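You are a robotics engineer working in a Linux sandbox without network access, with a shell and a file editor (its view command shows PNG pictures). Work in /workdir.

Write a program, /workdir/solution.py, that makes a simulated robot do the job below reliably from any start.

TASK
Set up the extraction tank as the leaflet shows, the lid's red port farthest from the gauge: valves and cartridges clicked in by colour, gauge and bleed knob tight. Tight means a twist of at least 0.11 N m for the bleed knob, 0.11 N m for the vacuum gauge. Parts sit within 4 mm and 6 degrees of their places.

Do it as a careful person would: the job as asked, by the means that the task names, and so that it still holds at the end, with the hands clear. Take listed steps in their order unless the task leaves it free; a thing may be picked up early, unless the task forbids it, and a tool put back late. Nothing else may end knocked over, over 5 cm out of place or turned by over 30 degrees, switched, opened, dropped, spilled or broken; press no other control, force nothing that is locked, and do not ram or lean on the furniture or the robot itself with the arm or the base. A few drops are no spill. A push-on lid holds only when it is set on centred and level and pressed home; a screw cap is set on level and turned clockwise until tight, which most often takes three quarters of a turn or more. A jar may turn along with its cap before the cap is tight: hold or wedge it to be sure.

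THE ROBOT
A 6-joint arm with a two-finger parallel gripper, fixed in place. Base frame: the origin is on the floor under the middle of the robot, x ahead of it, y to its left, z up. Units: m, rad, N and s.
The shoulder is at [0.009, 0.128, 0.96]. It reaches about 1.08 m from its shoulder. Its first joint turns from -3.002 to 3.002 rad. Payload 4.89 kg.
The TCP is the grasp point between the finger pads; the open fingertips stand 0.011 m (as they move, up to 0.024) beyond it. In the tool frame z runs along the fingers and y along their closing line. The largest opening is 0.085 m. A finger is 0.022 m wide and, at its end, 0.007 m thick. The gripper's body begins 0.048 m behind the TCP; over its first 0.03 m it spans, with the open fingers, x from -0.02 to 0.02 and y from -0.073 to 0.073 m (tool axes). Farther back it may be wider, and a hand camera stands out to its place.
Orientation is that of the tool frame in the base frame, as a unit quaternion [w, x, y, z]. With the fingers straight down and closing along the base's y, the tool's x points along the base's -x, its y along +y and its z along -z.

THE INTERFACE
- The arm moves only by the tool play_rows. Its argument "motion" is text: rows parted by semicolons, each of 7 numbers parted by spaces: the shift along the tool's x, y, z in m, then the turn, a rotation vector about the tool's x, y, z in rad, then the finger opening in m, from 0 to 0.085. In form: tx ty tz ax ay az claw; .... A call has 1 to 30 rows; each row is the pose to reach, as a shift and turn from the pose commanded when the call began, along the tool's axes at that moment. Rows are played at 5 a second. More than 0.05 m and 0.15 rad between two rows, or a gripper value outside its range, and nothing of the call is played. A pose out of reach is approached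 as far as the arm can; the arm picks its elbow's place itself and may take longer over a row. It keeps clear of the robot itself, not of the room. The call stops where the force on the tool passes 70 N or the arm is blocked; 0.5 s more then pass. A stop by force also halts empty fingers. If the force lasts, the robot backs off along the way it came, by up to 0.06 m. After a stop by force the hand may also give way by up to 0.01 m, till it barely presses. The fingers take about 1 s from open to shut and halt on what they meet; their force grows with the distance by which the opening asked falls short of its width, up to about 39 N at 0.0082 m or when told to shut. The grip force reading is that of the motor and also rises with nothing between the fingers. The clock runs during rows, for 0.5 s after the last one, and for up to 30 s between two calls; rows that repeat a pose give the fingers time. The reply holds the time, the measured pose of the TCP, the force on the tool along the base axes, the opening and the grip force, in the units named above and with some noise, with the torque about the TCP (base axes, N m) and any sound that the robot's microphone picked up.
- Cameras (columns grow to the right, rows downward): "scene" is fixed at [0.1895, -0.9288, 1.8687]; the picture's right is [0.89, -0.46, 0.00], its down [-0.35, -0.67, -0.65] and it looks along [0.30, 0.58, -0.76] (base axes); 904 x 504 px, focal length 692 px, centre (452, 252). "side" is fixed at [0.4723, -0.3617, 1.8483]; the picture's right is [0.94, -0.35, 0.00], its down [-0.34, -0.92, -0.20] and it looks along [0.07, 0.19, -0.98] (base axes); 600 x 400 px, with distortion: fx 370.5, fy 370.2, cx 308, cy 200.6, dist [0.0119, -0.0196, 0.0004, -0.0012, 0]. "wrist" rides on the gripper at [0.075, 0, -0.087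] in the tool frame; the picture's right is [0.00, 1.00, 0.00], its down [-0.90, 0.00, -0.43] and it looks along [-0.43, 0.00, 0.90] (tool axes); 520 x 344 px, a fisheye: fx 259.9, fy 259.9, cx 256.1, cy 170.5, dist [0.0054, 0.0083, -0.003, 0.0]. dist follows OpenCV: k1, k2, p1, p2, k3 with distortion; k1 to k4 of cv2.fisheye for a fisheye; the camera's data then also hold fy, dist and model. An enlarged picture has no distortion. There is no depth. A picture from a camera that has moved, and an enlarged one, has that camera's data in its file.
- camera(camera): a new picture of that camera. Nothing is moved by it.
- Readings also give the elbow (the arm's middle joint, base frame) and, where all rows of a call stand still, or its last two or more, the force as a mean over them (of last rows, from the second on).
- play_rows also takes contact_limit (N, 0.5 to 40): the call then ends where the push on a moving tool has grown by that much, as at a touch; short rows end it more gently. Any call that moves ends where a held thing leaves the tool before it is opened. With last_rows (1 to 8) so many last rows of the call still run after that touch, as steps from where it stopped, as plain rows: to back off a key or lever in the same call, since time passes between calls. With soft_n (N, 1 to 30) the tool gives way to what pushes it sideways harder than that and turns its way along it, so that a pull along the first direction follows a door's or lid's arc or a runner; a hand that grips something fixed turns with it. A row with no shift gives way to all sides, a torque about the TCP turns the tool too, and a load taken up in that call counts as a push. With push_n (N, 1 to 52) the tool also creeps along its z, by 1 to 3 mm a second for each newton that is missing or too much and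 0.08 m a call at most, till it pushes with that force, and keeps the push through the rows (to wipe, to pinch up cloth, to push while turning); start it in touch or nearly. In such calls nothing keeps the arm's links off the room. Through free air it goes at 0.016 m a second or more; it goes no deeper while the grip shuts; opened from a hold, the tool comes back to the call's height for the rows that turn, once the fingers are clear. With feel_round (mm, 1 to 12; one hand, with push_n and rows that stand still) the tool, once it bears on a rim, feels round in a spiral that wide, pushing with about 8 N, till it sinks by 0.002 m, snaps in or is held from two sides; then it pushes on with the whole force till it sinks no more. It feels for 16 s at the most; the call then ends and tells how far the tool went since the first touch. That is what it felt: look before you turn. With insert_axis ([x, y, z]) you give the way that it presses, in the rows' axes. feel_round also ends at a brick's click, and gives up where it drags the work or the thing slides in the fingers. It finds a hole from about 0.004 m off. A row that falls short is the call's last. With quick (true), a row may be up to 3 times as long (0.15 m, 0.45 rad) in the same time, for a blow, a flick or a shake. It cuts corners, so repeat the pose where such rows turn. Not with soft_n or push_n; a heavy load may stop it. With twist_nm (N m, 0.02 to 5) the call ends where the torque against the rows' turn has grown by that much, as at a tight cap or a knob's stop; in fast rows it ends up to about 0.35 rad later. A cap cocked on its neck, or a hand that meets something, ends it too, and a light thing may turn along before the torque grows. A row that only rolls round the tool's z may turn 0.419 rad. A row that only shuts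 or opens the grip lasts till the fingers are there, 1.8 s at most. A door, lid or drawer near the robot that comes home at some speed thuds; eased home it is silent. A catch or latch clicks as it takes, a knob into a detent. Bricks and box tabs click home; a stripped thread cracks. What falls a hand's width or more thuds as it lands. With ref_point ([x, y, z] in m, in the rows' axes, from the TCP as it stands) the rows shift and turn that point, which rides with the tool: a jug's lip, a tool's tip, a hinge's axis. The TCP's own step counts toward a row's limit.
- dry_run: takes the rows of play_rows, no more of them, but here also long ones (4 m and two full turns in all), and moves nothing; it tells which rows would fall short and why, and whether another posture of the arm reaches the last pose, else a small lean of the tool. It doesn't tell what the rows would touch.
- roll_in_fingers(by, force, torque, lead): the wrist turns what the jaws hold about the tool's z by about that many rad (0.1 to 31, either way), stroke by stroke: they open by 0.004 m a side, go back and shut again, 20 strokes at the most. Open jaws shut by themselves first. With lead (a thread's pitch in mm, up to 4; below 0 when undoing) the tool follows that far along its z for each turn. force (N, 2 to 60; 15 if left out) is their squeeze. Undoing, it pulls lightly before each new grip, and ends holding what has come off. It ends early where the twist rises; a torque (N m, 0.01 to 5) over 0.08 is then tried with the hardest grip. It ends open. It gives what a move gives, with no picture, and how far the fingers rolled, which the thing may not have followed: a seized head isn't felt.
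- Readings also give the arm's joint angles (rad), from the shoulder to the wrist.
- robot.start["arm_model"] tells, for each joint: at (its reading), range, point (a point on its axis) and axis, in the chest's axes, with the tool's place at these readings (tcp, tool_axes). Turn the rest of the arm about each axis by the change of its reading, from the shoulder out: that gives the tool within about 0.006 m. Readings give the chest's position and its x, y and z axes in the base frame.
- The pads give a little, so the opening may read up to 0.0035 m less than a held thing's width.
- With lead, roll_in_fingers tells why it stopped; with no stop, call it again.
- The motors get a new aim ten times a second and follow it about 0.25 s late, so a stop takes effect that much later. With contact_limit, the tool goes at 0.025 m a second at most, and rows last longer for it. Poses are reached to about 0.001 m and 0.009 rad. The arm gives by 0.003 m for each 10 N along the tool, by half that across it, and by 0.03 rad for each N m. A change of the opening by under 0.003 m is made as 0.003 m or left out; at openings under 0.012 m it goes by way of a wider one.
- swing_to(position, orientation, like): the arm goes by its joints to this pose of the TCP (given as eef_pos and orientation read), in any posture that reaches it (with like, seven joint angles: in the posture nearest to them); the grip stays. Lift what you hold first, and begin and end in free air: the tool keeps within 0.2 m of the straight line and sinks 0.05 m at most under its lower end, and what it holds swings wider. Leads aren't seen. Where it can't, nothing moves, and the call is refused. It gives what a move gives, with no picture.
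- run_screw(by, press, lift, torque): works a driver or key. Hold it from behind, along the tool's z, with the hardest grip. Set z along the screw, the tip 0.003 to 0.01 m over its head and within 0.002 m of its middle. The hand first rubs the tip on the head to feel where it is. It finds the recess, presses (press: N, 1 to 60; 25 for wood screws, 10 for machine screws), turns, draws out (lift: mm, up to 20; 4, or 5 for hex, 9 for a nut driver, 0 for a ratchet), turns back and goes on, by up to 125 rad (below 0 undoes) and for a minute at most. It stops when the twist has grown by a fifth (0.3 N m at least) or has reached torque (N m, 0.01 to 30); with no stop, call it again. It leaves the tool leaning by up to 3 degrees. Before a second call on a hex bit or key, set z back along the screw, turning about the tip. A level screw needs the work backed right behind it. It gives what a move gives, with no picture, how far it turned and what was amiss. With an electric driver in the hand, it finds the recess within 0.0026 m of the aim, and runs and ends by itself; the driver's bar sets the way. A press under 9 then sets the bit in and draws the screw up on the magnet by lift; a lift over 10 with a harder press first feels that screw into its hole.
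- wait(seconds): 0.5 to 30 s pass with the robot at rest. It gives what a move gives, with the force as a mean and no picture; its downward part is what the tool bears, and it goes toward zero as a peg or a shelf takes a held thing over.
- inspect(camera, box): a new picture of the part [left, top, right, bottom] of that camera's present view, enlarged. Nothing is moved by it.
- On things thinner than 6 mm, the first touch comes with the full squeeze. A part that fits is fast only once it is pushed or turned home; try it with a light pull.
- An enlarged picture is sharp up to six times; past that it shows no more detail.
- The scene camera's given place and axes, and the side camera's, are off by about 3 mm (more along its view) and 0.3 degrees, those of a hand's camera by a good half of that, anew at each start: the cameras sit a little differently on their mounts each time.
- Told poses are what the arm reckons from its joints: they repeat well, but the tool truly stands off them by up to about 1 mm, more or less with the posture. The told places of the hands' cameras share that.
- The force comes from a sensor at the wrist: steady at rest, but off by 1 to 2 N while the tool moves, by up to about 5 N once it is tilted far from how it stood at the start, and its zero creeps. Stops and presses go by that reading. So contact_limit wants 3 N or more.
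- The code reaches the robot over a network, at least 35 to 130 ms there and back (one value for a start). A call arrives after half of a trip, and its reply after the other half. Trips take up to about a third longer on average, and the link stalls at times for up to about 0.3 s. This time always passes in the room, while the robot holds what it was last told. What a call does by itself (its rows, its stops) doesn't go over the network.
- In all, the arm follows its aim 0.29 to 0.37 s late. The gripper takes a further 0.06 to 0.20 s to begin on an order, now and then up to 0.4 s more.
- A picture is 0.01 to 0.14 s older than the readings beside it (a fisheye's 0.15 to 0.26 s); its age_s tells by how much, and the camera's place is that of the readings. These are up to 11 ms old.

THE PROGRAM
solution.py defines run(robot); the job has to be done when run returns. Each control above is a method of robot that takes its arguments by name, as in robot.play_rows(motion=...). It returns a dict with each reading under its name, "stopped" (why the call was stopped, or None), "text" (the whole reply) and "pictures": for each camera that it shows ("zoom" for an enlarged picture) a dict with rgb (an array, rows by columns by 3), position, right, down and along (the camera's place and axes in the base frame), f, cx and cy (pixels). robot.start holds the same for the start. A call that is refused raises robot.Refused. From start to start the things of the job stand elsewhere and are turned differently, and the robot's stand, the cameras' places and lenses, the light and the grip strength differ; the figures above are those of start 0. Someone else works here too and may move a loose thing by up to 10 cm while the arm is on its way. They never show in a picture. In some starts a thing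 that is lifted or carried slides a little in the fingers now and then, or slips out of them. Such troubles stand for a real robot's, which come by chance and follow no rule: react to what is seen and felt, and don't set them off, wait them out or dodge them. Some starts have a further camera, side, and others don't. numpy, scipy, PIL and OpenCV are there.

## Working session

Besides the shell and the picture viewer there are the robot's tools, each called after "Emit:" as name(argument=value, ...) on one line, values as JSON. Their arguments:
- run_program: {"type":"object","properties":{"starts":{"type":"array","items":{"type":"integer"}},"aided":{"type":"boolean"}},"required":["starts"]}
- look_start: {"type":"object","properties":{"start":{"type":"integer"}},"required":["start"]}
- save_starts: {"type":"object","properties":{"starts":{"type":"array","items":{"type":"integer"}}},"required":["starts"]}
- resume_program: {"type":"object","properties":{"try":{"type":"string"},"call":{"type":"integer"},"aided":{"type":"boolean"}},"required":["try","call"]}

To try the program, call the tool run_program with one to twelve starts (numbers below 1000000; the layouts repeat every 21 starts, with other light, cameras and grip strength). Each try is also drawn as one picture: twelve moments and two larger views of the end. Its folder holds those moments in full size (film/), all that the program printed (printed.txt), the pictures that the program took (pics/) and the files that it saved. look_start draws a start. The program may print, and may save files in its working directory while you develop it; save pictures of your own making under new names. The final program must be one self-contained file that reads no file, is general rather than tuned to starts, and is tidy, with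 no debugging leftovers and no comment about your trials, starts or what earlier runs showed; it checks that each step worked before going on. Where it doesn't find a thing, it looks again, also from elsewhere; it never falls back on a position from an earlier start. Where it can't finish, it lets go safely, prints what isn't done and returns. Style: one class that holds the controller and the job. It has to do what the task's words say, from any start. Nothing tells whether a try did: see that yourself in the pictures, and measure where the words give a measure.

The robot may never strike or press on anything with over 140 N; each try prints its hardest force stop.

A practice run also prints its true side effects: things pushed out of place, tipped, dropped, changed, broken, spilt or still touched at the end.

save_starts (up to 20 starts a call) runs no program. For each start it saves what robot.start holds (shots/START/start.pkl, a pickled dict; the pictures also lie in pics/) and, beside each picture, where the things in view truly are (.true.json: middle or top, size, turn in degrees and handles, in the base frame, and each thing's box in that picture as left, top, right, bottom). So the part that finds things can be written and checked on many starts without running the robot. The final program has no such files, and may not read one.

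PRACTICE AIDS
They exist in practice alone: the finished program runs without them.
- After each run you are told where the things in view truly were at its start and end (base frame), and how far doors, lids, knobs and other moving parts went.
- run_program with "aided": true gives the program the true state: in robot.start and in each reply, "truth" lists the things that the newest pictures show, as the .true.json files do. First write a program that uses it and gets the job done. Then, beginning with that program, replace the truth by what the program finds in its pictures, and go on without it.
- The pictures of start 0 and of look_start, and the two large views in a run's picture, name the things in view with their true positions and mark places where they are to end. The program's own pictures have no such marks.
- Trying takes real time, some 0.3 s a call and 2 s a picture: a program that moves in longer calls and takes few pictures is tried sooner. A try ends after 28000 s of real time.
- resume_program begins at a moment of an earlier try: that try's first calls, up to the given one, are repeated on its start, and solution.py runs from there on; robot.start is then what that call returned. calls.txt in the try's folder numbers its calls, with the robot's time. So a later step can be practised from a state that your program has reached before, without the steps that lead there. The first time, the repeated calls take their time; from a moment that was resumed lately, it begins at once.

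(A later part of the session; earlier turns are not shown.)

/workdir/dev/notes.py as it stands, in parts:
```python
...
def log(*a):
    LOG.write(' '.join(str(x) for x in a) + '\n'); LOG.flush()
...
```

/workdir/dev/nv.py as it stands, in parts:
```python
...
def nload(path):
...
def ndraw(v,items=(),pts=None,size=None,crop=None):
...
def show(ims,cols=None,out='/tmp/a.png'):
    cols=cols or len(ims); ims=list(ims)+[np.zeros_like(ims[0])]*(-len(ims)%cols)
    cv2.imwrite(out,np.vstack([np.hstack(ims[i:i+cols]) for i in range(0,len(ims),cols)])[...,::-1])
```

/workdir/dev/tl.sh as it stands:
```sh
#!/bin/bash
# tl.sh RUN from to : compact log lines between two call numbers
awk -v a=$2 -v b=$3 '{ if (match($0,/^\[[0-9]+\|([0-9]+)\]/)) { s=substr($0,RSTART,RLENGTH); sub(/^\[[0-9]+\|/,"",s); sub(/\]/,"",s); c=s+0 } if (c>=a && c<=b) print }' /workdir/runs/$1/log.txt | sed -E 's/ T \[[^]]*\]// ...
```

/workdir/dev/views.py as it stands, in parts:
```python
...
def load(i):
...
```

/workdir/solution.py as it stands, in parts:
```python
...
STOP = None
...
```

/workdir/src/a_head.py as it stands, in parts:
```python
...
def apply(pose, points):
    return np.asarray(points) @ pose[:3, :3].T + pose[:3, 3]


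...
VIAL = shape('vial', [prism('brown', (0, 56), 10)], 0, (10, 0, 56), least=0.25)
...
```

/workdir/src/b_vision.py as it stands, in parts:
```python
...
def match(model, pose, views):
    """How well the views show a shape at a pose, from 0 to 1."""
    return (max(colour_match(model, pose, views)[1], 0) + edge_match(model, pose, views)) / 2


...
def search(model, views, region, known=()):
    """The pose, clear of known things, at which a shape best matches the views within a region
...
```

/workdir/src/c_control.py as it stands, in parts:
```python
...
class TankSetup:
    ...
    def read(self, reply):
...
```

```bash
cd /workdir; cat > dev/t_bear.py <<'EOF'
import re,sys,glob
for f in sorted(glob.glob(f'/workdir/runs/{sys.argv[1]}/log.txt')):
    cur=None
    for l in open(f):
        m=re.match(r'\[\d+\|(\d+)\] lowered ([-\d.]+) (\w+) (\w+)',l)
        if m:
            if cur and '/' in cur: print(cur)
            cur=f"{f.split('/')[-2][9:]}:{m[1]} {m[3][:3]} {m[2]} |" if m[4]==sys.argv[2] else None
            continue
        if cur is None: continue
        m=re.search(r'bear (\d+) h ([-\d.]+) dF \[([^\]]*)\]',l)
        if m: cur+=f" {m[2]}/{float(m[3].split()[2]):.0f}"
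        if 'snap' in l and 'call' in l: cur+=' SNAP'
        m=re.search(r'first touch: (\[[^\]]*\])',l)
        if m: cur+=' FEEL'+str([round(x*1e3,1) for x in eval(m[1])])
        if 'TROUBLE' in l: cur+=' TROUBLE'
        m=re.search(r'press touch ([-\d.]+)',l)
        if m: cur+=f' T{m[1]}'
        m=re.search(r'at (\d+) N',l)
        if m and 'call' in l: cur+=f' STOP{m[1]}'
    if cur and '/' in cur: print(cur)
EOF
python3 dev/t_bear.py '026_*' cartridge; python3 dev/t_bear.py '026_*' valve
```

```text
1:768 gre 7.8 | 7.8/3 7.0/5 6.7/7 6.2/9 5.9/11 4.6/15 3.9/20 3.5/22 SNAP -0.5/21 T-0.4
1:862 blu 4.3 | 4.4/2 4.3/5 3.9/7 3.8/7 2.8/11 SNAP -1.6/7 T-0.6
1:948 red 8.1 | 8.1/2 7.8/5 7.5/6 6.8/8 6.4/11 6.2/15 4.9/17 4.8/20 4.2/24 3.8/28 SNAP -0.7/25 T-0.8
1:1019 yel 7.5 | 7.3/2 7.1/4 6.6/6 6.3/8 5.9/11 5.5/14 4.0/15 3.8/19 3.1/24 2.8/28 SNAP -1.6/26 T-0.9
12:1000 gre 7.5 | 7.6/3 7.1/6 7.1/6 6.9/7 6.0/10 5.7/14 5.6/16 4.1/20 3.5/24 3.1/27 SNAP -1.6/24 T-0.6
12:1069 yel 9.2 | 9.2/3 8.8/4 FEEL[-0.3, 0.4, -2.1] 6.7/7 6.4/9 6.1/11 5.9/14 4.5/16 3.7/19 2.8/23 2.0/27 0.7/32 -2.8/31 T-1.6
12:1146 red 7.8 | 7.7/4 7.5/4 7.2/6 6.8/8 6.3/11 6.0/15 5.8/18 4.4/20 3.8/25 3.4/28 2.1/32 SNAP -2.2/30 T-1.3
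12:1218 blu 7.6 | 7.6/3 7.2/4 7.0/6 6.5/8 6.0/12 5.6/13 4.1/17 3.6/20 3.0/24 SNAP -0.9/22 T-0.9
12:1291 yel 9.1 | 9.1/4 9.0/5 FEEL[2.2, 2.4, -8.3] 0.8/4 0.8/7 0.5/12 0.2/14 T-4.5 TROUBLE TROUBLE TROUBLE TROUBLE
14:891 blu 8.5 | 8.6/3 7.8/4 7.7/7 7.1/9 TROUBLE
14:946 gre 7.2 | 7.3/2 6.7/5 6.3/6 6.0/8 5.6/11 4.3/12 3.3/16 SNAP -0.8/14 T-0.6
14:1005 blu 8.4 | 7.7/4 7.5/4 7.2/6 6.9/8 6.2/12 5.9/15 4.7/18 4.2/22 SNAP -0.7/25 T-0.9
14:1099 red 7.6 | 7.6/3 7.2/5 7.1/5 6.7/6 6.4/9 4.7/10 4.0/14 3.4/18 SNAP -0.6/17 T-1.3
14:1193 yel 7.9 | 8.0/3 7.3/6 7.2/6 6.8/8 6.3/12 4.9/12 4.4/17 3.8/21 SNAP -0.8/17 T-0.6
15:853 blu 8.5 | 8.6/3 7.7/6 7.7/6 7.4/8 TROUBLE STOP74
15:905 red 7.2 | 7.2/3 6.8/5 6.5/6 6.2/8 5.6/10 5.4/14 5.0/18 3.4/19 3.0/24 1.8/29 SNAP -2.2/27 T-0.3
15:1048 gre 7.0 | 6.8/3 6.6/4 6.1/6 5.7/7 5.5/11 4.8/13 3.7/15 2.9/20 2.3/23 SNAP -1.8/21 T-1.4
15:1151 blu 8.4 | 8.6/2 7.9/5 7.7/6 7.4/8 TROUBLE
15:1205 yel 7.5 | 7.5/3 7.1/5 6.5/5 5.8/8 4.9/10 4.5/14 3.7/18 SNAP -0.5/16 T-1.6 TROUBLE
15:1323 blu 6.9 | 6.9/3 6.4/6 6.6/6 5.6/9 5.3/11 5.1/16 4.1/18 3.3/23 2.9/26 2.4/30 SNAP -2.0/27 T-1.5
2:822 red 8.0 | 7.6/3 7.2/6 7.2/6 6.4/8 5.9/13 4.8/16 4.3/20 3.7/24 SNAP -0.6/19 T-0.4
2:885 gre 8.0 | 7.3/2 6.9/4 6.8/6 6.6/8 5.2/10 4.5/12 4.2/15 SNAP -0.1/14 T-0.2
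2:948 yel 8.6 | 8.6/2 8.3/4 FEEL[-0.6, 0.6, -1.3] 7.0/6 6.9/7 6.5/12 6.1/15 4.9/17 4.4/21 4.0/25 3.5/28 SNAP -0.6/26 T-0.1
2:1047 blu 8.5 | 8.1/3 7.3/4 6.5/7 6.2/8 6.0/10 4.7/14 4.1/17 3.5/21 SNAP -0.7/17 T-0.1
3:738 yel 7.5 | 7.2/4 6.4/6 6.0/6 5.6/9 4.5/11 3.7/17 3.1/19 SNAP -1.0/18 T-0.8
3:801 blu 8.2 | 8.2/3 7.7/4 6.9/7 6.7/8 5.2/10 4.8/12 SNAP 0.5/10 T-0.4
3:861 gre 7.4 | 7.4/2 6.4/6 6.4/6 6.0/8 5.9/10 4.3/15 3.9/17 3.3/19 SNAP -0.9/18 T-0.2
3:926 red 6.3 | 6.4/3 6.1/5 5.9/5 5.4/7 3.7/10 3.4/13 SNAP -0.7/8 T-0.5
4:757 yel 7.3 | 7.3/4 6.9/5 7.0/6 6.5/8 6.0/11 5.3/15 3.9/18 3.4/22 2.7/26 SNAP -1.6/24 T-0.2
4:821 gre 8.4 | 8.5/2 7.4/6 7.3/6 6.9/8 6.2/12 5.9/16 4.2/18 3.9/22 3.4/26 SNAP -1.3/23 T-0.3
4:888 blu 7.7 | 7.3/4 7.1/5 6.7/7 6.3/8 5.6/12 4.1/14 3.6/18 3.0/23 SNAP -1.3/19 T-0.7
4:982 red 7.8 | 7.8/2 7.3/6 7.0/6 6.4/8 5.9/12 5.4/14 4.3/18 3.9/22 SNAP -0.8/22 T-1.3
5:818 red 7.5 | 8.0/3 7.3/5 6.6/7 5.6/7 5.1/10 4.0/14 SNAP 0.0/12 T-1.2
5:906 blu 6.9 | 7.0/3 6.6/5 6.2/7 5.6/9 5.5/12 5.0/16 3.9/18 3.4/22 2.5/26 SNAP -1.7/20 T-1.1
5:973 gre 6.7 | 6.9/3 6.7/4 6.1/5 5.8/7 5.2/11 4.0/10 3.1/15 SNAP -0.9/14 T-0.3
5:1036 yel 8.5 | 8.6/3 8.3/4 FEEL[-0.6, 0.0, -1.8] 6.5/7 6.4/8 5.9/11 5.6/15 4.4/17 3.8/21 3.4/24 SNAP -0.7/22 T-0.7
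1:497 red 14.0 | 13.9/3 12.8/5 12.2/6 8.4/2 6.2/7 4.6/13 SNAP -0.0/10 T-0.9
1:587 yel 12.6 | 12.7/2 12.3/4 11.9/6 11.5/8 10.9/10 T13.9 SNAP
1:648 blu 12.7 | 12.9/3 12.5/4 11.4/6 11.1/6 7.5/2 T5.5 SNAP
1:708 gre 18.3 | 18.2/2 18.2/5 18.0/6 17.9/8 12.8/3 T13.4 SNAP
12:588 gre 12.3 | 12.6/3 11.9/5 11.5/6 7.7/3 5.5/7 4.4/12 3.1/18 SNAP -1.2/16 T-1.4
12:680 blu 12.2 | 12.3/3 12.3/5 11.8/6 11.6/6 7.9/4 T7.2 SNAP TROUBLE
12:766 yel 18.0 | 17.0/-0 15.4/-0 13.8/1 12.9/3 11.8/6 T13.7 SNAP
12:859 red 18.4 | 18.4/3 18.4/7 18.4/7 18.4/9 TROUBLE STOP115
12:940 red 13.2 | 13.2/3 12.7/5 12.3/6 11.6/8 7.0/4 T5.7 SNAP
14:533 blu 10.6 | 9.5/-1 8.0/3 6.1/3 5.2/7 4.0/11 3.3/14 SNAP -0.8/12 T-0.9
14:624 gre 13.8 | 13.9/2 13.2/4 12.9/5 12.5/7 7.8/2 T6.0 SNAP STOP70
14:715 yel 14.3 | 13.8/1 13.6/2 12.6/4 12.2/5 7.1/2 T6.1 SNAP
14:803 red 14.4 | 14.0/3 13.9/3 13.5/5 13.1/6 12.3/7 T14.0 SNAP
15:528 red 11.1 | 10.2/-1 8.5/3 6.7/3 5.3/6 4.4/10 3.3/15 SNAP -0.9/13 T-1.7
15:589 blu 17.5 | 15.5/-0 13.1/1 12.0/4 11.2/6 5.6/3 4.1/11 2.8/17 SNAP -1.4/16 T-1.7
15:677 gre 14.5 | 14.0/2 13.2/3 12.7/5 12.0/6 8.9/2 T4.9 SNAP
15:765 yel 18.9 | 18.7/2 16.1/0 14.3/1 12.6/3 12.1/5 T13.1 SNAP
17:576 blu 18.8 | 18.7/3 18.8/5 18.7/7 18.8/7 TROUBLE STOP181
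17:620 gre 17.1 | 16.7/0 14.8/0 13.1/2 13.0/4 11.6/7 T13.2 SNAP
17:755 yel 18.8 | 19.2/3 19.1/4 FEEL[-1.9, -0.7, -13.5] 6.3/4 6.3/6 5.8/9 T4.5 SNAP
17:844 blu 18.4 | 18.9/3 18.9/5 18.8/6 18.8/8 TROUBLE
17:890 red 18.9 | 18.9/3 18.9/6 18.9/6 19.0/9 TROUBLE
17:945 red 19.1 | 19.0/3 19.1/6 FEEL[-0.6, -1.1, -7.0] 12.0/5 11.6/8 11.5/9 T13.0 SNAP TROUBLE TROUBLE TROUBLE
2:505 yel 13.8 | 13.7/3 13.0/5 9.2/2 7.2/4 5.8/9 4.6/15 SNAP 0.1/10 T-0.3
2:562 blu 14.5 | 14.0/3 13.2/6 12.7/7 11.9/9 6.9/3 5.5/12 4.4/18 SNAP STOP70 -0.3/0 T-0.3
2:621 red 14.2 | 14.0/4 13.2/5 13.1/6 12.2/9 7.9/4 T7.2 SNAP TROUBLE
2:763 gre 12.8 | 12.8/3 12.5/4 12.2/6 11.8/7 7.4/3 T6.3 SNAP
3:495 yel 14.1 | 13.7/4 13.1/6 12.8/6 12.4/8 6.6/5 5.4/12 4.5/19 SNAP -0.3/16 T-0.6
3:558 blu 18.7 | 16.7/-1 14.5/1 13.6/4 12.4/6 6.9/3 5.4/12 4.3/19 SNAP -0.1/16 T-0.7
3:621 red 18.9 | 17.0/0 14.8/0 13.8/4 13.0/7 7.7/4 6.0/11 4.8/18 4.3/23 SNAP -0.1/20 T-0.6
3:682 gre 12.1 | 10.7/-2 9.4/2 8.5/2 6.6/4 T5.6 SNAP
4:497 red 13.4 | 13.6/3 13.0/6 12.5/6 12.0/8 6.9/4 5.4/12 4.4/17 SNAP -0.4/15 T-0.9
4:557 yel 18.5 | 18.4/4 18.4/6 14.4/1 13.6/5 12.0/10 6.8/5 5.1/15 4.3/22 SNAP -0.4/19 T-1.1
4:618 gre 17.6 | 17.6/2 15.7/0 13.8/1 12.5/3 11.0/5 T13.0 SNAP
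4:701 blu 14.5 | 14.0/2 13.1/4 12.6/5 11.8/6 9.6/3 T5.6 SNAP
5:496 blu 14.8 | 14.5/4 14.2/6 14.0/6 13.1/8 8.7/3 T6.1 SNAP
5:554 gre 18.2 | 17.4/-1 15.2/0 14.5/3 13.5/4 12.0/7 T12.7 SNAP
5:640 red 18.1 | 17.6/-0 15.6/0 14.9/4 13.5/4 12.4/7 T13.6 SNAP
5:729 yel 13.8 | 13.5/2 12.6/4 12.3/4 11.7/6 11.1/8 T13.5 SNAP
```

```bash
cd /workdir; dev/tl.sh 026_start12 1040 1345 'checkpoint|bear|late' | grep -v -E "red cart|blue cart" | cut -c1-170
```

```text
[1797|1042] follow lid at [605.2 -613.5 841.3] tilt 0.0 q 0.96 moved [-0.1 -0.2 -0.] [0. 0. -0.2] | err [0.2 -0.5 -0.7] tilt 0 (82)
[1809|1051] examine yellow cartridge at [204.8 -808.2 752.9] tilt 80.8 q 0.72 | err [-0.2 -0.2 0.9] tilt 81 (83)
[1809|1051] plan angle=45 firm=5.0 foot=41.7 rise=0.0 merit=8.6 open=33.7 yellow cartridge tcp [105.8 -838. 971.1] w 0.0 F [-0.7 -0.1 -0.4] 
[1830|1060] closed yellow cartridge tcp [221.4 -787.1 775.6] w 15.0 F [-0.8 -0.7 -0.2] 
[1840|1064] in hand yellow cartridge at [628.3 -592.5 905.9] tilt 2.3 q 0.38 moved [1.2 -0. -1.] [-0.1 -2.3 -0.] | err [-0.7 0.5 0.9] tilt 1 (85)
[1845|1069] lowered 9.2 yellow cartridge tcp [618.8 -574.8 922.6] w 15.0 F [0.2 -4. -0.7] touch
 call 1075 play_rows: the tool went since the first touch: [-0.0003, 0.0004, -0.0021]
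[1892|1097] stuck -2.8 yellow cartridge tcp [623.6 -585.3 909.9] w 15.0 F [3.1 -7.7 29.3] 
[1909|1106] press touch -1.6 yellow cartridge tcp [628.2 -591.4 942.7] w 0.0 F [-0.6 -1.1 -0.1] touch
[1910|1107] press 2 -1.5 yellow cartridge tcp [628. -591. 942.8] w 0.0 F [-0.5 -0.9 1.5] 
[1912|1108] press 5 -1.6 yellow cartridge tcp [628.1 -591.4 942.7] w 0.0 F [-0.2 -1.3 5.2] 
[1914|1109] press 8 -1.7 yellow cartridge tcp [628.1 -592.1 942.6] w 0.0 F [-0.1 -1.7 10.2] 
[1915|1110] press 11 -1.8 yellow cartridge tcp [628. -592.4 942.5] w 0.0 F [0. -2.4 15.8] 
[1917|1111] press 14 -2.1 yellow cartridge tcp [628.1 -592.4 942.2] w 0.0 F [0.1 -3.1 21.2] 
[1919|1112] press 17 -2.4 yellow cartridge tcp [628.6 -593.5 941.9] w 0.0 F [0.2 -3.8 25.7] 
[1929|1119] follow lid at [604.2 -612.7 841.3] tilt 0.0 q 0.93 moved [-1.3 -0.2 -0.] [-0. -0. 0.4] | err [0.2 0.3 -0.7] tilt 0 (86)
 call 1172 play_rows: heard: snap
[2031|1190] follow lid at [604.4 -612.9 841.3] tilt 0.0 q 0.93 moved [0.3 -0. -0.] [-0. -0. 0.] | err [0.4 0.1 -0.7] tilt 0 (90)
 call 1240 play_rows: heard: snap
[2127|1258] follow lid at [605. -613.3 841.3] tilt 0.0 q 0.91 moved [0.7 0.2 -0.] [0. -0. 0.2] | err [0. -0.3 -0.7] tilt 0 (94)
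[2134|1264] confirm yellow cartridge at [626.8 -590.5 882.8] tilt 0.4 q 0.11 moved [-0.8 -0.5 -0.5] [-0.2 0.3 0.] | err [-6.2 8.5 -3.2] tilt 16 (96)
[2134|1264] confirm green cartridge at [581.7 -635.6 883.8] tilt 0.8 q 0.74 moved [-0.6 -0.3 0.5] [-0.2 -0.8 -0.] | err [-0.3 0.4 1.8] tilt 0 (97)
[2144|1273] examine yellow cartridge at [634.1 -601.2 888.5] tilt 0.0 q 0.60 | err [1.1 -2.2 2.5] tilt 16 (99)
[2144|1273] plan angle=30 firm=5.0 foot=38.4 rise=0.0 merit=9.5 open=33.7 yellow cartridge tcp [559.4 -671.4 1006.2] w 0.0 F [-0.9 -0.1 -0.3] 
[2163|1282] closed yellow cartridge tcp [640.4 -587.7 917.3] w 16.1 F [-3.1 1. 2.2] 
[2171|1286] in hand yellow cartridge at [627. -591. 907.4] tilt 3.8 q 0.62 moved [-0.4 -0.7 0.5] [-1. 3.8 0.] | err [-1. 1. 2.4] tilt 9 (101)
[2177|1291] lowered 9.1 yellow cartridge tcp [617. -580.6 920.1] w 15.7 F [0. -2.8 -0.5] touch
[2200|1307] stuck 0.2 yellow cartridge tcp [620.3 -579.7 911.] w 15.7 F [0.1 -2.1 13.1] 
[2211|1312] press touch -4.5 yellow cartridge tcp [627.1 -591.1 939.8] w 0.0 F [-0.4 -0.4 0.3] 
[2211|1312] TROUBLE the yellow cartridge does not stand in its place tcp [627.1 -591.1 939.8] w 0.0 F [-0.4 -0.4 0.3] 
[2221|1319] follow lid at [607.1 -612.6 841.3] tilt 0.0 q 0.94 moved [1. 2. 0.] [0. -0. -0.5] | err [0.1 0.4 -0.7] tilt 0 (102)
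[2232|1328] examine yellow cartridge at [636.5 -590.7 896.3] tilt 0.0 q 0.08 | err [-80.5 95.3 125.3] tilt 129 (103)
```

```bash
cd /workdir; dev/tl.sh 026_start12 1060 1098 'checkpoint|late' | cut -c1-150; dev/tl.sh 026_start12 1146 1174 'checkpoint|late' | cut -c1-150;  dev/tl.sh 026_start15 1323 1350 'checkpoint|late' | cut -c1-150
```

```text
[1830|1060] closed yellow cartridge tcp [221.4 -787.1 775.6] w 15.0 F [-0.8 -0.7 -0.2] 
[1840|1064] in hand yellow cartridge at [628.3 -592.5 905.9] tilt 2.3 q 0.38 moved [1.2 -0. -1.] [-0.1 -2.3 -0.] | err [-0.7 0.5 0.9] tilt 1 (85)
[1845|1069] lowered 9.2 yellow cartridge tcp [618.8 -574.8 922.6] w 15.0 F [0.2 -4. -0.7] touch
[1849|1072] bear 6 h 9.2 dF [-0.6 0.6 2.6] yellow cartridge tcp [619.2 -575.5 922.7] w 15.0 F [-0.2 -2.6 0.8] 
[1851|1074] bear 9 h 8.8 dF [-0.5 0.5 4.3] yellow cartridge tcp [619.1 -575.5 922.2] w 15.0 F [-0.1 -2.7 2.5] 
 call 1075 play_rows: the tool went since the first touch: [-0.0003, 0.0004, -0.0021]
[1871|1078] bear 9 h 6.7 dF [0.2 -0.3 7.4] yellow cartridge tcp [618.3 -575.4 920.] w 15.0 F [0.6 -3.5 5.6] 
[1873|1080] bear 12 h 6.4 dF [0.4 -0.2 9.] yellow cartridge tcp [618.2 -575.4 919.7] w 15.0 F [0.8 -3.4 7.2] 
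[1876|1083] bear 18 h 6.1 dF [-0.2 0.1 11.2] yellow cartridge tcp [618.4 -575.6 919.3] w 15.0 F [0.2 -3.1 9.4] 
[1879|1085] bear 22 h 5.9 dF [-0.4 0.8 14.3] yellow cartridge tcp [618.5 -576.4 919.1] w 15.0 F [0. -2.4 12.5] 
[1881|1087] bear 26 h 4.5 dF [-0.2 0.2 16.2] yellow cartridge tcp [619.2 -577.1 917.7] w 15.0 F [0.2 -3. 14.4] 
[1883|1089] bear 30 h 3.7 dF [-0.8 -0.4 19.4] yellow cartridge tcp [620.4 -578.2 916.8] w 15.0 F [-0.4 -3.6 17.6] 
[1886|1091] bear 34 h 2.8 dF [1.4 -1.7 23.] yellow cartridge tcp [620.2 -579.4 915.8] w 15.0 F [1.8 -4.9 21.2] 
[1888|1093] bear 38 h 2.0 dF [1.8 -2. 27.1] yellow cartridge tcp [621.2 -581.2 914.9] w 15.0 F [2.2 -5.2 25.3] 
[1890|1095] bear 42 h 0.7 dF [2.3 -4.3 31.6] yellow cartridge tcp [622.8 -583.1 913.4] w 15.0 F [2.7 -7.5 29.8] 
[1892|1097] bear 46 h -2.8 dF [2.7 -4.5 31.1] yellow cartridge tcp [623.6 -585.3 909.9] w 15.0 F [3.1 -7.7 29.3] 
[1892|1097] stuck -2.8 yellow cartridge tcp [623.6 -585.3 909.9] w 15.0 F [3.1 -7.7 29.3] 
[1972|1146] lowered 7.8 red cartridge tcp [651. -546.1 892.1] w 15.0 F [0.5 -2.2 -0.5] touch
[1976|1149] bear 6 h 7.7 dF [0.2 0.3 4.] red cartridge tcp [651.3 -545.8 891.9] w 15.0 F [0.3 -2. 2.2] 
[1978|1151] bear 9 h 7.5 dF [-0.9 1.9 4.4] red cartridge tcp [651.5 -546.2 891.7] w 15.0 F [-0.8 -0.4 2.7] 
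[1981|1154] bear 9 h 7.2 dF [-0.3 0.5 5.9] red cartridge tcp [651.5 -545.9 891.4] w 15.0 F [-0.2 -1.8 4.2] 
[1984|1156] bear 12 h 6.8 dF [-1.6 2.4 7.8] red cartridge tcp [651.6 -546.1 891.] w 15.0 F [-1.5 0. 6.] 
[1987|1159] bear 18 h 6.3 dF [-2. 2.7 11.] red cartridge tcp [651.6 -546.3 890.4] w 15.0 F [-1.9 0.3 9.2] 
[1989|1161] bear 22 h 6.0 dF [-0.8 4. 15.] red cartridge tcp [651.4 -546.2 890.1] w 15.0 F [-0.7 1.7 13.2] 
[1991|1163] bear 26 h 5.8 dF [-3.1 3.6 18.2] red cartridge tcp [651.6 -546.3 889.8] w 15.0 F [-3. 1.3 16.4] 
[1993|1165] bear 30 h 4.4 dF [-0.8 4. 20.] red cartridge tcp [651.4 -546.2 888.4] w 15.0 F [-0.7 1.6 18.3] 
[1996|1167] bear 34 h 3.8 dF [-0.9 4.1 25.2] red cartridge tcp [651.4 -546.2 887.7] w 15.0 F [-0.8 1.8 23.4] 
[1998|1169] bear 38 h 3.4 dF [-1.2 3.9 28.5] red cartridge tcp [651.4 -546.3 887.2] w 15.0 F [-1.1 1.6 26.8] 
[2000|1171] bear 42 h 2.1 dF [-0.4 1. 31.5] red cartridge tcp [651.8 -547.5 885.8] w 15.0 F [-0.3 -1.3 29.7] 
 call 1172 play_rows: heard: snap
[2002|1173] bear 46 h -2.2 dF [-0.6 1.6 30.] red cartridge tcp [652. -547.8 881.5] w 15.0 F [-0.5 -0.8 28.2] 
[2002|1173] stuck -2.2 red cartridge tcp [652. -547.8 881.5] w 15.0 F [-0.5 -0.8 28.2] 
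[2174|1323] lowered 6.9 blue cartridge tcp [896. -42.8 918.5] w 15.2 F [1.8 -1. 1.1] touch
[2177|1326] bear 6 h 6.9 dF [0.3 -0.2 2.6] blue cartridge tcp [896. -42.8 918.5] w 15.2 F [1.5 -0.7 2.8] 
[2179|1328] bear 9 h 6.4 dF [-1. -1.4 5.5] blue cartridge tcp [896.2 -42.6 918.] w 15.2 F [0.2 -2. 5.6] 
[2182|1331] bear 9 h 6.6 dF [-1.2 -1.5 5.9] blue cartridge tcp [896.2 -42.3 918.2] w 15.2 F [-0. -2. 6.1] 
[2184|1333] bear 12 h 5.6 dF [-1.7 -1.3 8.9] blue cartridge tcp [896.3 -42.4 917.2] w 15.2 F [-0.5 -1.9 9.1] 
[2188|1336] bear 18 h 5.3 dF [-2.1 -1.1 11.3] blue cartridge tcp [896.3 -42.5 916.8] w 15.2 F [-1. -1.7 11.5] 
[2190|1338] bear 22 h 5.1 dF [-3. -1. 15.9] blue cartridge tcp [896. -42.8 916.6] w 15.2 F [-1.8 -1.5 16.1] 
[2192|1340] bear 26 h 4.1 dF [-1.9 -2.5 17.8] blue cartridge tcp [895.9 -42.3 915.6] w 15.2 F [-0.8 -3.1 18.] 
[2194|1342] bear 30 h 3.3 dF [-2.5 -2.6 22.8] blue cartridge tcp [895.8 -42.5 914.8] w 15.2 F [-1.4 -3.1 22.9] 
[2196|1344] bear 34 h 2.9 dF [-2.6 -1.6 26.] blue cartridge tcp [896. -42.1 914.3] w 15.2 F [-1.4 -2.2 26.1] 
[2198|1346] bear 38 h 2.4 dF [-2.7 -0.1 29.8] blue cartridge tcp [896.3 -41.5 913.7] w 15.2 F [-1.6 -0.7 30.] 
 call 1347 play_rows: heard: snap
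[2201|1348] bear 42 h -2.0 dF [-2.2 -0.6 27.] blue cartridge tcp [896.9 -41.2 909.3] w 15.2 F [-1. -1.2 27.2] 
[2201|1348] stuck -2.0 blue cartridge tcp [896.9 -41.2 909.3] w 15.2 F [-1. -1.2 27.2] 
```

```bash
cd /workdir; dev/tl.sh 026_start12 0 60 'checkpoint|late' | cut -c1-150; dev/tl.sh 026_start12 255 530 'checkpoint|late|mouth|follow' | cut -c1-170
```

```text
[73|55] survey vial 4 tcp [540.1 -644.2 1054.2] w 85.1 F [-0.4 0.2 -0.3] 
[636|267] examine vial holder at [553.6 -345.8 781.1] tilt 0.7 q 0.88 | err [-0.4 0.2 0.1] tilt 0 (9)
[636|267] plan angle=0 firm=5.0 foot=29.0 rise=0.0 merit=11.5 open=34.0 vial holder tcp [490.6 -453.5 937.] w 49.3 F [-0.7 0.3 -0.1] 
[650|276] closed vial holder tcp [553. -345. 823.2] w 16.1 F [-0.3 -0.2 -0.] 
[657|280] in hand vial holder at [597.2 -595.8 876.] tilt 1.1 q 0.90 moved [0.3 0.4 0.6] [0.2 1.1 0.6] | err [0.2 0.2 1.] tilt 1 (11)
[666|284] lowered 0.7 vial holder tcp [594.8 -594.8 831.4] w 16.1 F [0.3 -0.7 0.1] touch
[676|292] confirm vial holder at [595.6 -595.2 792.6] tilt 2.7 q 0.83 moved [-0.5 0.6 3.4] [-2.6 0.4 -0.3] | err [0.6 0.8 3.6] tilt 0 (13)
[676|292] TROUBLE the vial holder does not sit in its place tcp [561.8 -676.3 956.3] w 25.9 F [-0.3 -0.1 -0.2] 
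[693|308] examine vial holder at [595.3 -595.9 789.9] tilt 0.0 q 0.86 | err [0.3 0.1 0.9] tilt 0 (15)
[700|314] confirm vial holder at [595.2 -595.8 789.7] tilt 0.2 q 0.87 moved [-0.1 0.1 0.5] [-0.2 -0.1 0.1] | err [0.2 0.2 0.7] tilt 0 (17)
[712|323] examine vial 1 at [282.7 -694.4 776.2] tilt 0.0 q 0.44 | err [-0.3 -0.4 0.2] tilt 0 (18)
[712|323] plan angle=0 firm=5.0 foot=36.0 rise=0.0 merit=11.3 open=38.0 vial 1 tcp [186.4 -747.3 896.3] w 25.9 F [-0.3 0.4 -0.4] 
[726|332] closed vial 1 tcp [283.6 -694.6 808.5] w 19.9 F [-0.2 -0.4 -0.1] 
[734|336] in hand vial 1 at [644.8 -545.1 821.6] tilt 0.9 q 0.81 moved [1.2 0. -0.8] [-0.4 -0.4 0.] | err [-0.2 -1.1 -0.4] tilt 1 (20)
[739|339] lowered 1.0 vial 1 tcp [646.4 -544.9 819.4] w 19.9 F [-0.3 -0.8 0.6] touch
[750|347] confirm vial holder at [595.3 -595.9 789.9] tilt 0.2 q 0.86 moved [-0.1 0.2 0.7] [-0.1 0.2 0.2] | err [0.3 0.1 0.9] tilt 0 (22)
[750|347] confirm vial 1 at [645.5 -544.3 786.1] tilt 1.7 q 0.67 moved [-0.7 -0. -0.6] [0.2 1.5 0.] | err [-0.5 0.7 -0.9] tilt 0 (23)
[761|356] examine vial 2 at [598.7 -443.6 776.4] tilt 0.0 q 0.40 | err [-0.3 -0.6 0.4] tilt 0 (24)
[761|356] plan angle=0 firm=5.0 foot=36.0 rise=0.0 merit=11.4 open=38.0 vial 2 tcp [546.7 -540.2 895.6] w 29.7 F [-0.8 0.5 -0.1] 
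[775|365] closed vial 2 tcp [599.2 -444. 808.1] w 19.6 F [-0.3 -0.3 0.] 
[782|369] in hand vial 2 at [618.3 -573.4 822.1] tilt 0.5 q 0.76 moved [0.5 0.3 -0.3] [0.3 -0.6 0.] | err [0.3 -0.4 0.1] tilt 0 (26)
[789|374] lowered 0.3 vial 2 tcp [617.9 -573.9 818.9] w 19.6 F [-0.6 -0.3 0.1] touch
[799|382] confirm vial holder at [595. -595.4 793.6] tilt 1.8 q 0.84 moved [-0.6 0.3 4.4] [-1.7 0.5 -0.2] | err [0. 0.6 4.6] tilt 0 (28)
[799|382] confirm vial 2 at [618.3 -573. 787.4] tilt 0.8 q 0.34 moved [0.3 0.3 0.5] [0.5 0.5 -0.] | err [0.3 -0. 0.4] tilt 0 (29)
[810|391] examine vial 3 at [463.5 -578.1 774.6] tilt 0.0 q 0.37 | err [1.5 -1.1 -1.4] tilt 0 (30)
[810|391] TROUBLE there is no room for the fingers at the vial 3 tcp [383.8 -655.7 895.] w 30.4 F [-0.6 0.5 -0.8] 
[837|407] examine vial 3 at [463.4 -578.1 774.5] tilt 0.0 q 0.33 | err [1.4 -1.1 -1.5] tilt 0 (32)
[837|407] TROUBLE there is no room for the fingers at the vial 3 tcp [386.9 -656. 893.9] w 30.4 F [-0.4 0.3 -0.5] 
[897|450] survey tcp [803.6 -315.7 1010.1] w 30.4 F [-0.5 -0.6 -0.4] 
[926|459] examine vial 4 at [400.4 -623.5 774.4] tilt 0.0 q 0.34 | err [0.4 -1.5 -1.6] tilt 0 (34)
[926|459] plan angle=0 firm=5.0 foot=36.0 rise=0.0 merit=11.4 open=38.0 vial 4 tcp [315.5 -692.9 895.8] w 30.4 F [-0.6 0.1 0.2] 
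[941|468] closed vial 4 tcp [400.8 -623.7 806.5] w 19.9 F [-0.5 -0.6 0.1] 
[948|472] in hand vial 4 at [545. -647.4 823.5] tilt 0.8 q 0.77 moved [-0.1 0.1 1.7] [-0.3 -0.7 -0.] | err [-0. -1.4 -0.5] tilt 1 (36)
[951|474] lowered 14.2 vial 4 tcp [544.5 -647.2 833.4] w 19.9 F [-0.7 -0.9 0.8] touch
 call 475 play_rows: the tool went since the first touch: [0.0003, 0.0, -0.0158] / stopped in row 8: it sank and bears again, or is held from two sides; the commanded pos
[957|476] felt -1.8 vial 4 tcp [544.6 -647.1 817.4] w 19.9 F [-0.5 0.2 2.3] 
[967|484] confirm vial holder at [595.6 -595.2 789.4] tilt 0.4 q 0.86 moved [-0.3 0.9 0.2] [-0.3 -0.2 0.1] | err [-0.4 -0.2 0.4] tilt 0 (38)
[967|484] confirm vial 4 at [544.9 -646.4 786.] tilt 0.9 q 0.49 moved [0.1 -0.1 -0.8] [-0.4 -0.4 -0.] | err [-0.1 -0.4 -1.] tilt 0 (39)
[977|493] examine vial 3 at [463.4 -578.1 774.7] tilt 0.0 q 0.35 | err [1.4 -1.1 -1.3] tilt 0 (40)
[977|493] TROUBLE there is no room for the fingers at the vial 3 tcp [386.1 -656. 894.9] w 29.7 F [-0.7 0.3 -0.3] 
[1004|509] examine vial 3 at [463.2 -578. 775.1] tilt 0.0 q 0.33 | err [1.2 -1. -0.9] tilt 0 (42)
[1004|509] plan angle=0 firm=5.0 foot=36.0 rise=0.0 merit=11.4 open=38.0 vial 3 tcp [386.5 -657.2 893.5] w 29.7 F [-0.8 0.2 -0.7] 
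[1015|515] closed vial 3 tcp [462.8 -578. 807.2] w 19.2 F [-0.5 -0.5 -0.3] 
[1022|519] in hand vial 3 at [573.6 -616.4 821.9] tilt 0.3 q 0.75 moved [-0.6 -0.1 1.2] [0.2 -0.1 0.] | err [-0.4 -0.4 -0.1] tilt 0 (44)
[1029|524] lowered -0.5 vial 3 tcp [573.7 -617.2 818.1] w 19.2 F [-0.3 -0.4 0.3] touch
```

```bash
cd /workdir; grep -h -B1 "^mouth" runs/026_start*/log.txt | grep -v '^--' | paste - - | sed -E 's/np.float64//g; s/at \[[^]]*\]//; s/  +/ /g' | cut -c1-130
```

```text
[664|301] examine vial 1 tilt 0.0 q 0.60 | err [0.1 1.5 0.1] tilt 0 (14)	mouth [(0.29), 0.0]
[713|336] examine vial 2 tilt 0.0 q 0.56 | err [-0. 1.4 0.4] tilt 0 (20)	mouth [(0.31), 0.0]
[760|371] examine vial 3 tilt 0.0 q 0.53 | err [0.1 1.6 0.1] tilt 0 (26)	mouth [(0.18), 0.0]
[807|406] examine vial 4 tilt 0.0 q 0.51 | err [0. 1.5 0.4] tilt 0 (32)	mouth [(0.27), 0.0]
[712|323] examine vial 1 tilt 0.0 q 0.44 | err [-0.3 -0.4 0.2] tilt 0 (18)	mouth [(0.22), 0.0]
[761|356] examine vial 2 tilt 0.0 q 0.40 | err [-0.3 -0.6 0.4] tilt 0 (24)	mouth [(0.25), 0.0]
[810|391] examine vial 3 tilt 0.0 q 0.37 | err [ 1.5 -1.1 -1.4] tilt 0 (30)	mouth [(-0.05), 0.0]
[837|407] examine vial 3 tilt 0.0 q 0.33 | err [ 1.4 -1.1 -1.5] tilt 0 (32)	mouth [(-0.04), 0.0]
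[926|459] examine vial 4 tilt 0.0 q 0.34 | err [ 0.4 -1.5 -1.6] tilt 0 (34)	mouth [(0.13), 0.0]
[977|493] examine vial 3 tilt 0.0 q 0.35 | err [ 1.4 -1.1 -1.3] tilt 0 (40)	mouth [(-0.02), 0.0]
[1004|509] examine vial 3 tilt 0.0 q 0.33 | err [ 1.2 -1. -0.9] tilt 0 (42)	mouth [(0.0), 0.0]
[740|310] examine vial 3 tilt 0.0 q 0.56 | err [ 0.4 0.1 -0. ] tilt 0 (14)	mouth [(0.29), 0.0]
[790|345] examine vial 1 tilt 0.0 q 0.56 | err [-0.6 0.1 -0.3] tilt 0 (20)	mouth [(0.37), 0.0]
[842|380] examine vial 2 tilt 0.0 q 0.48 | err [-0.4 0.5 -0.4] tilt 0 (26)	mouth [(0.28), 0.0]
[911|417] examine vial 4 tilt 0.0 q 0.50 | err [ 0.2 0.7 -0.3] tilt 0 (32)	mouth [(0.33), 0.0]
[675|304] examine vial 4 tilt 0.0 q 0.42 | err [-1.1 -0. 0.1] tilt 0 (14)	mouth [(0.1), 0.0]
[729|341] examine vial 3 tilt 0.0 q 0.35 | err [-1.1 -0.1 1.1] tilt 0 (20)	mouth [(0.21), 0.0]
[782|378] examine vial 2 tilt 0.0 q 0.41 | err [-1.1 0.1 -0.4] tilt 0 (26)	mouth [(0.14), 0.0]
[837|416] examine vial 1 tilt 91.0 q 0.58 | err [-1.4 -0. -1.2] tilt 90 (32)	mouth [(-0.24), 0.0]
[882|443] examine vial 1 tilt 0.0 q 0.43 | err [-0.6 0.3 0.5] tilt 0 (35)	mouth [(0.1), 0.0]
[767|353] examine vial 4 tilt 0.0 q 0.43 | err [0.5 0.1 0.8] tilt 0 (20)	mouth [(0.14), 0.0]
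[815|388] examine vial 1 tilt 0.0 q 0.50 | err [ 0.6 -0.3 -0.3] tilt 0 (26)	mouth [(0.17), 0.0]
[861|421] examine vial 3 tilt 0.0 q 0.41 | err [0.4 0.1 0.8] tilt 0 (32)	mouth [(0.21), 0.0]
[909|456] examine vial 2 tilt 0.0 q 0.44 | err [ 0.2 -0.1 1.2] tilt 0 (38)	mouth [(0.27), 0.0]
[688|306] examine vial 4 tilt 0.0 q 0.46 | err [ 0.1 0.1 -0.3] tilt 0 (14)	mouth [(0.31), 0.0]
[755|343] examine vial 3 tilt 0.0 q 0.46 | err [ 0.1 0.2 -0.5] tilt 0 (20)	mouth [(0.19), 0.0]
[823|380] examine vial 2 tilt 0.0 q 0.44 | err [ 0.2 0.1 -0.5] tilt 0 (26)	mouth [(0.36), 0.0]
[871|415] examine vial 1 tilt 0.0 q 0.44 | err [ 1.5 -0.6 -1.8] tilt 0 (32)	mouth [(0.15), 0.0]
[698|303] examine vial 3 tilt 0.0 q 0.58 | err [-0.5 0. -0.5] tilt 0 (14)	mouth [(0.2), 0.0]
[747|335] examine vial 1 tilt 0.0 q 0.54 | err [-0.2 0.7 -0.3] tilt 0 (20)	mouth [(0.27), 0.0]
[798|370] examine vial 4 tilt 0.0 q 0.47 | err [-0.5 -0.1 -0.3] tilt 0 (26)	mouth [(0.24), 0.0]
[857|407] examine vial 2 tilt 0.0 q 0.40 | err [-0.4 -0. -0.4] tilt 0 (32)	mouth [(0.17), 0.0]
[710|302] examine vial 1 tilt 0.0 q 0.52 | err [-0.1 -0.2 0.5] tilt 0 (14)	mouth [(0.2), 0.0]
[762|337] examine vial 2 tilt 0.0 q 0.45 | err [ 0.6 0.2 -0.4] tilt 0 (20)	mouth [(0.13), 0.0]
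[812|372] examine vial 3 tilt 0.0 q 0.43 | err [-0.1 -0.4 -0.8] tilt 0 (26)	mouth [(0.07), 0.0]
[861|407] examine vial 4 tilt 0.0 q 0.45 | err [-0.1 -0.4 1. ] tilt 0 (32)	mouth [(0.23), 0.0]
[717|306] examine vial 4 tilt 0.0 q 0.41 | err [0.1 0.7 0.3] tilt 0 (14)	mouth [(0.19), 0.0]
[770|341] examine vial 2 tilt 0.0 q 0.45 | err [0.1 0.5 0.1] tilt 0 (20)	mouth [(0.22), 0.0]
[821|376] examine vial 1 tilt 0.0 q 0.45 | err [0.2 1. 0.3] tilt 0 (26)	mouth [(0.15), 0.0]
[873|411] examine vial 3 tilt 0.0 q 0.45 | err [-0.1 0.7 -0.1] tilt 0 (32)	mouth [(0.42), 0.0]
```

```bash
cd /workdir; cat > /tmp/t1.py <<'EOF'
exec(open('/workdir/dev/nv.py').read())
d=nload('026_start12:30'); e=nload('026_start12:34')
show([ndraw(v,[],crop=(apply(x.pose,VIAL.middle),0.045),size=400) for x in (d,e) for v in x.views],3)
EOF
python3 /tmp/t1.py
```

```text
(no output)
```

View /tmp/a.png

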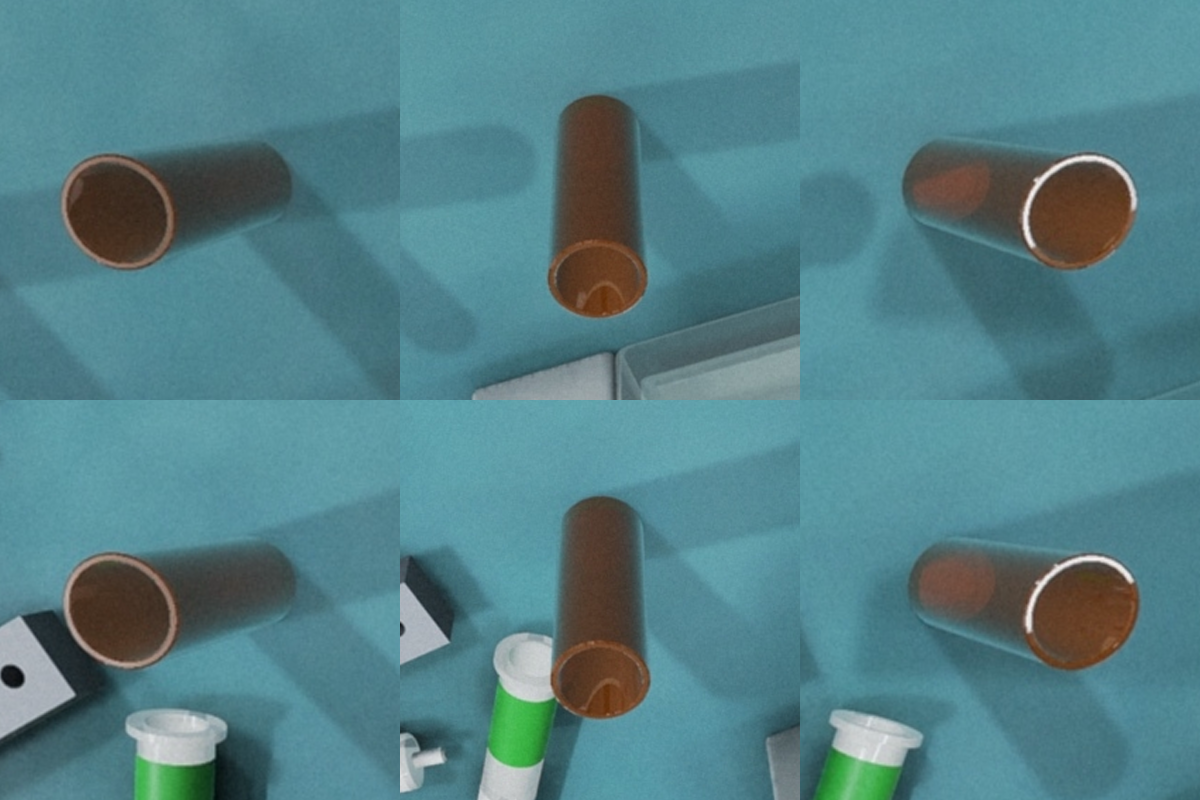

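```bash
cd /workdir; python3 - <<'EOF'
import json,glob,collections
c=collections.defaultdict(list)
for i in range(20):
    T={}
    for f in glob.glob(f'shots/{i}/pics/*.true.json'):
        for t in json.load(open(f))['things']:
            T[(t['name'],tuple(t['centre']) if 'centre' in t else None)]=t
    for t in T.values():
        n=t['name']; k=n.split()[-1]
        if 'tilt' in t and k in('vial','knob','gauge','valve','cartridge','holder','lid'): c[k].append((t['tilt'],i))
for k,v in c.items():
    b=collections.defaultdict(list)
    for t,i in v: b[int(round(t/10.0)*10)].append(i)
    print(k,{t:(len(x) if len(x)>6 else x) for t,x in sorted(b.items())})
EOF
dev/tl.sh 026_start7 0 82 | cut -c1-150; ls runs/026_start7/ | head -20
```

```text
holder {0: 20}
vial {0: 79, 90: [15]}
lid {0: 19, 10: [14]}
valve {0: 31, 90: 48, 100: [12]}
cartridge {0: 13, 40: [10], 70: [3, 7, 10], 80: [4, 12, 19], 90: 59, 100: [17]}
knob {0: 19, 180: [7]}
gauge {0: 19, 90: [17]}
[74|55] survey tcp [824. 75.2 1054.2] w 85.2 F [-0.5 1. -0.4] 
== checkpoint 55 before bleed knob
[117|64] examine bleed knob at [790.9 -301.6 752.7] tilt 180.0 q 0.49 | err [-0.1 1.4 -0.3] tilt 180 (1)
[117|64] TROUBLE there is no room for the fingers at the bleed knob tcp [770.7 -409. 878.5] w 85.2 F [-1. -0.2 -0.2] 
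[131|71] follow tank at [842. 128.2 805.9] tilt 0.0 q 0.99 moved [0.1 -0.3 -0.] [0. 0. 0.] (2)
== checkpoint 71 before bleed knob
[144|80] examine bleed knob at [790.8 -301.5 753.] tilt 180.0 q 0.50 | err [-0.2 1.5 -0.] tilt 180 (3)
[144|80] TROUBLE there is no room for the fingers at the bleed knob tcp [770.1 -409.7 878.7] w 85.2 F [-0.1 -0.1 0.4] 
calls.txt
cp0055.state
cp0071.state
cp0087.state
cp0103.state
cp0119.state
cp0135.state
film
film.png
log.txt
n001_examine_bleedknob.jpg
n001_examine_bleedknob.pkl
n002_follow_tank.jpg
n002_follow_tank.pkl
n003_examine_bleedknob.jpg
n003_examine_bleedknob.pkl
n004_follow_tank.jpg
n004_follow_tank.pkl
n005_examine_bleedknob.jpg
n005_examine_bleedknob.pkl
```

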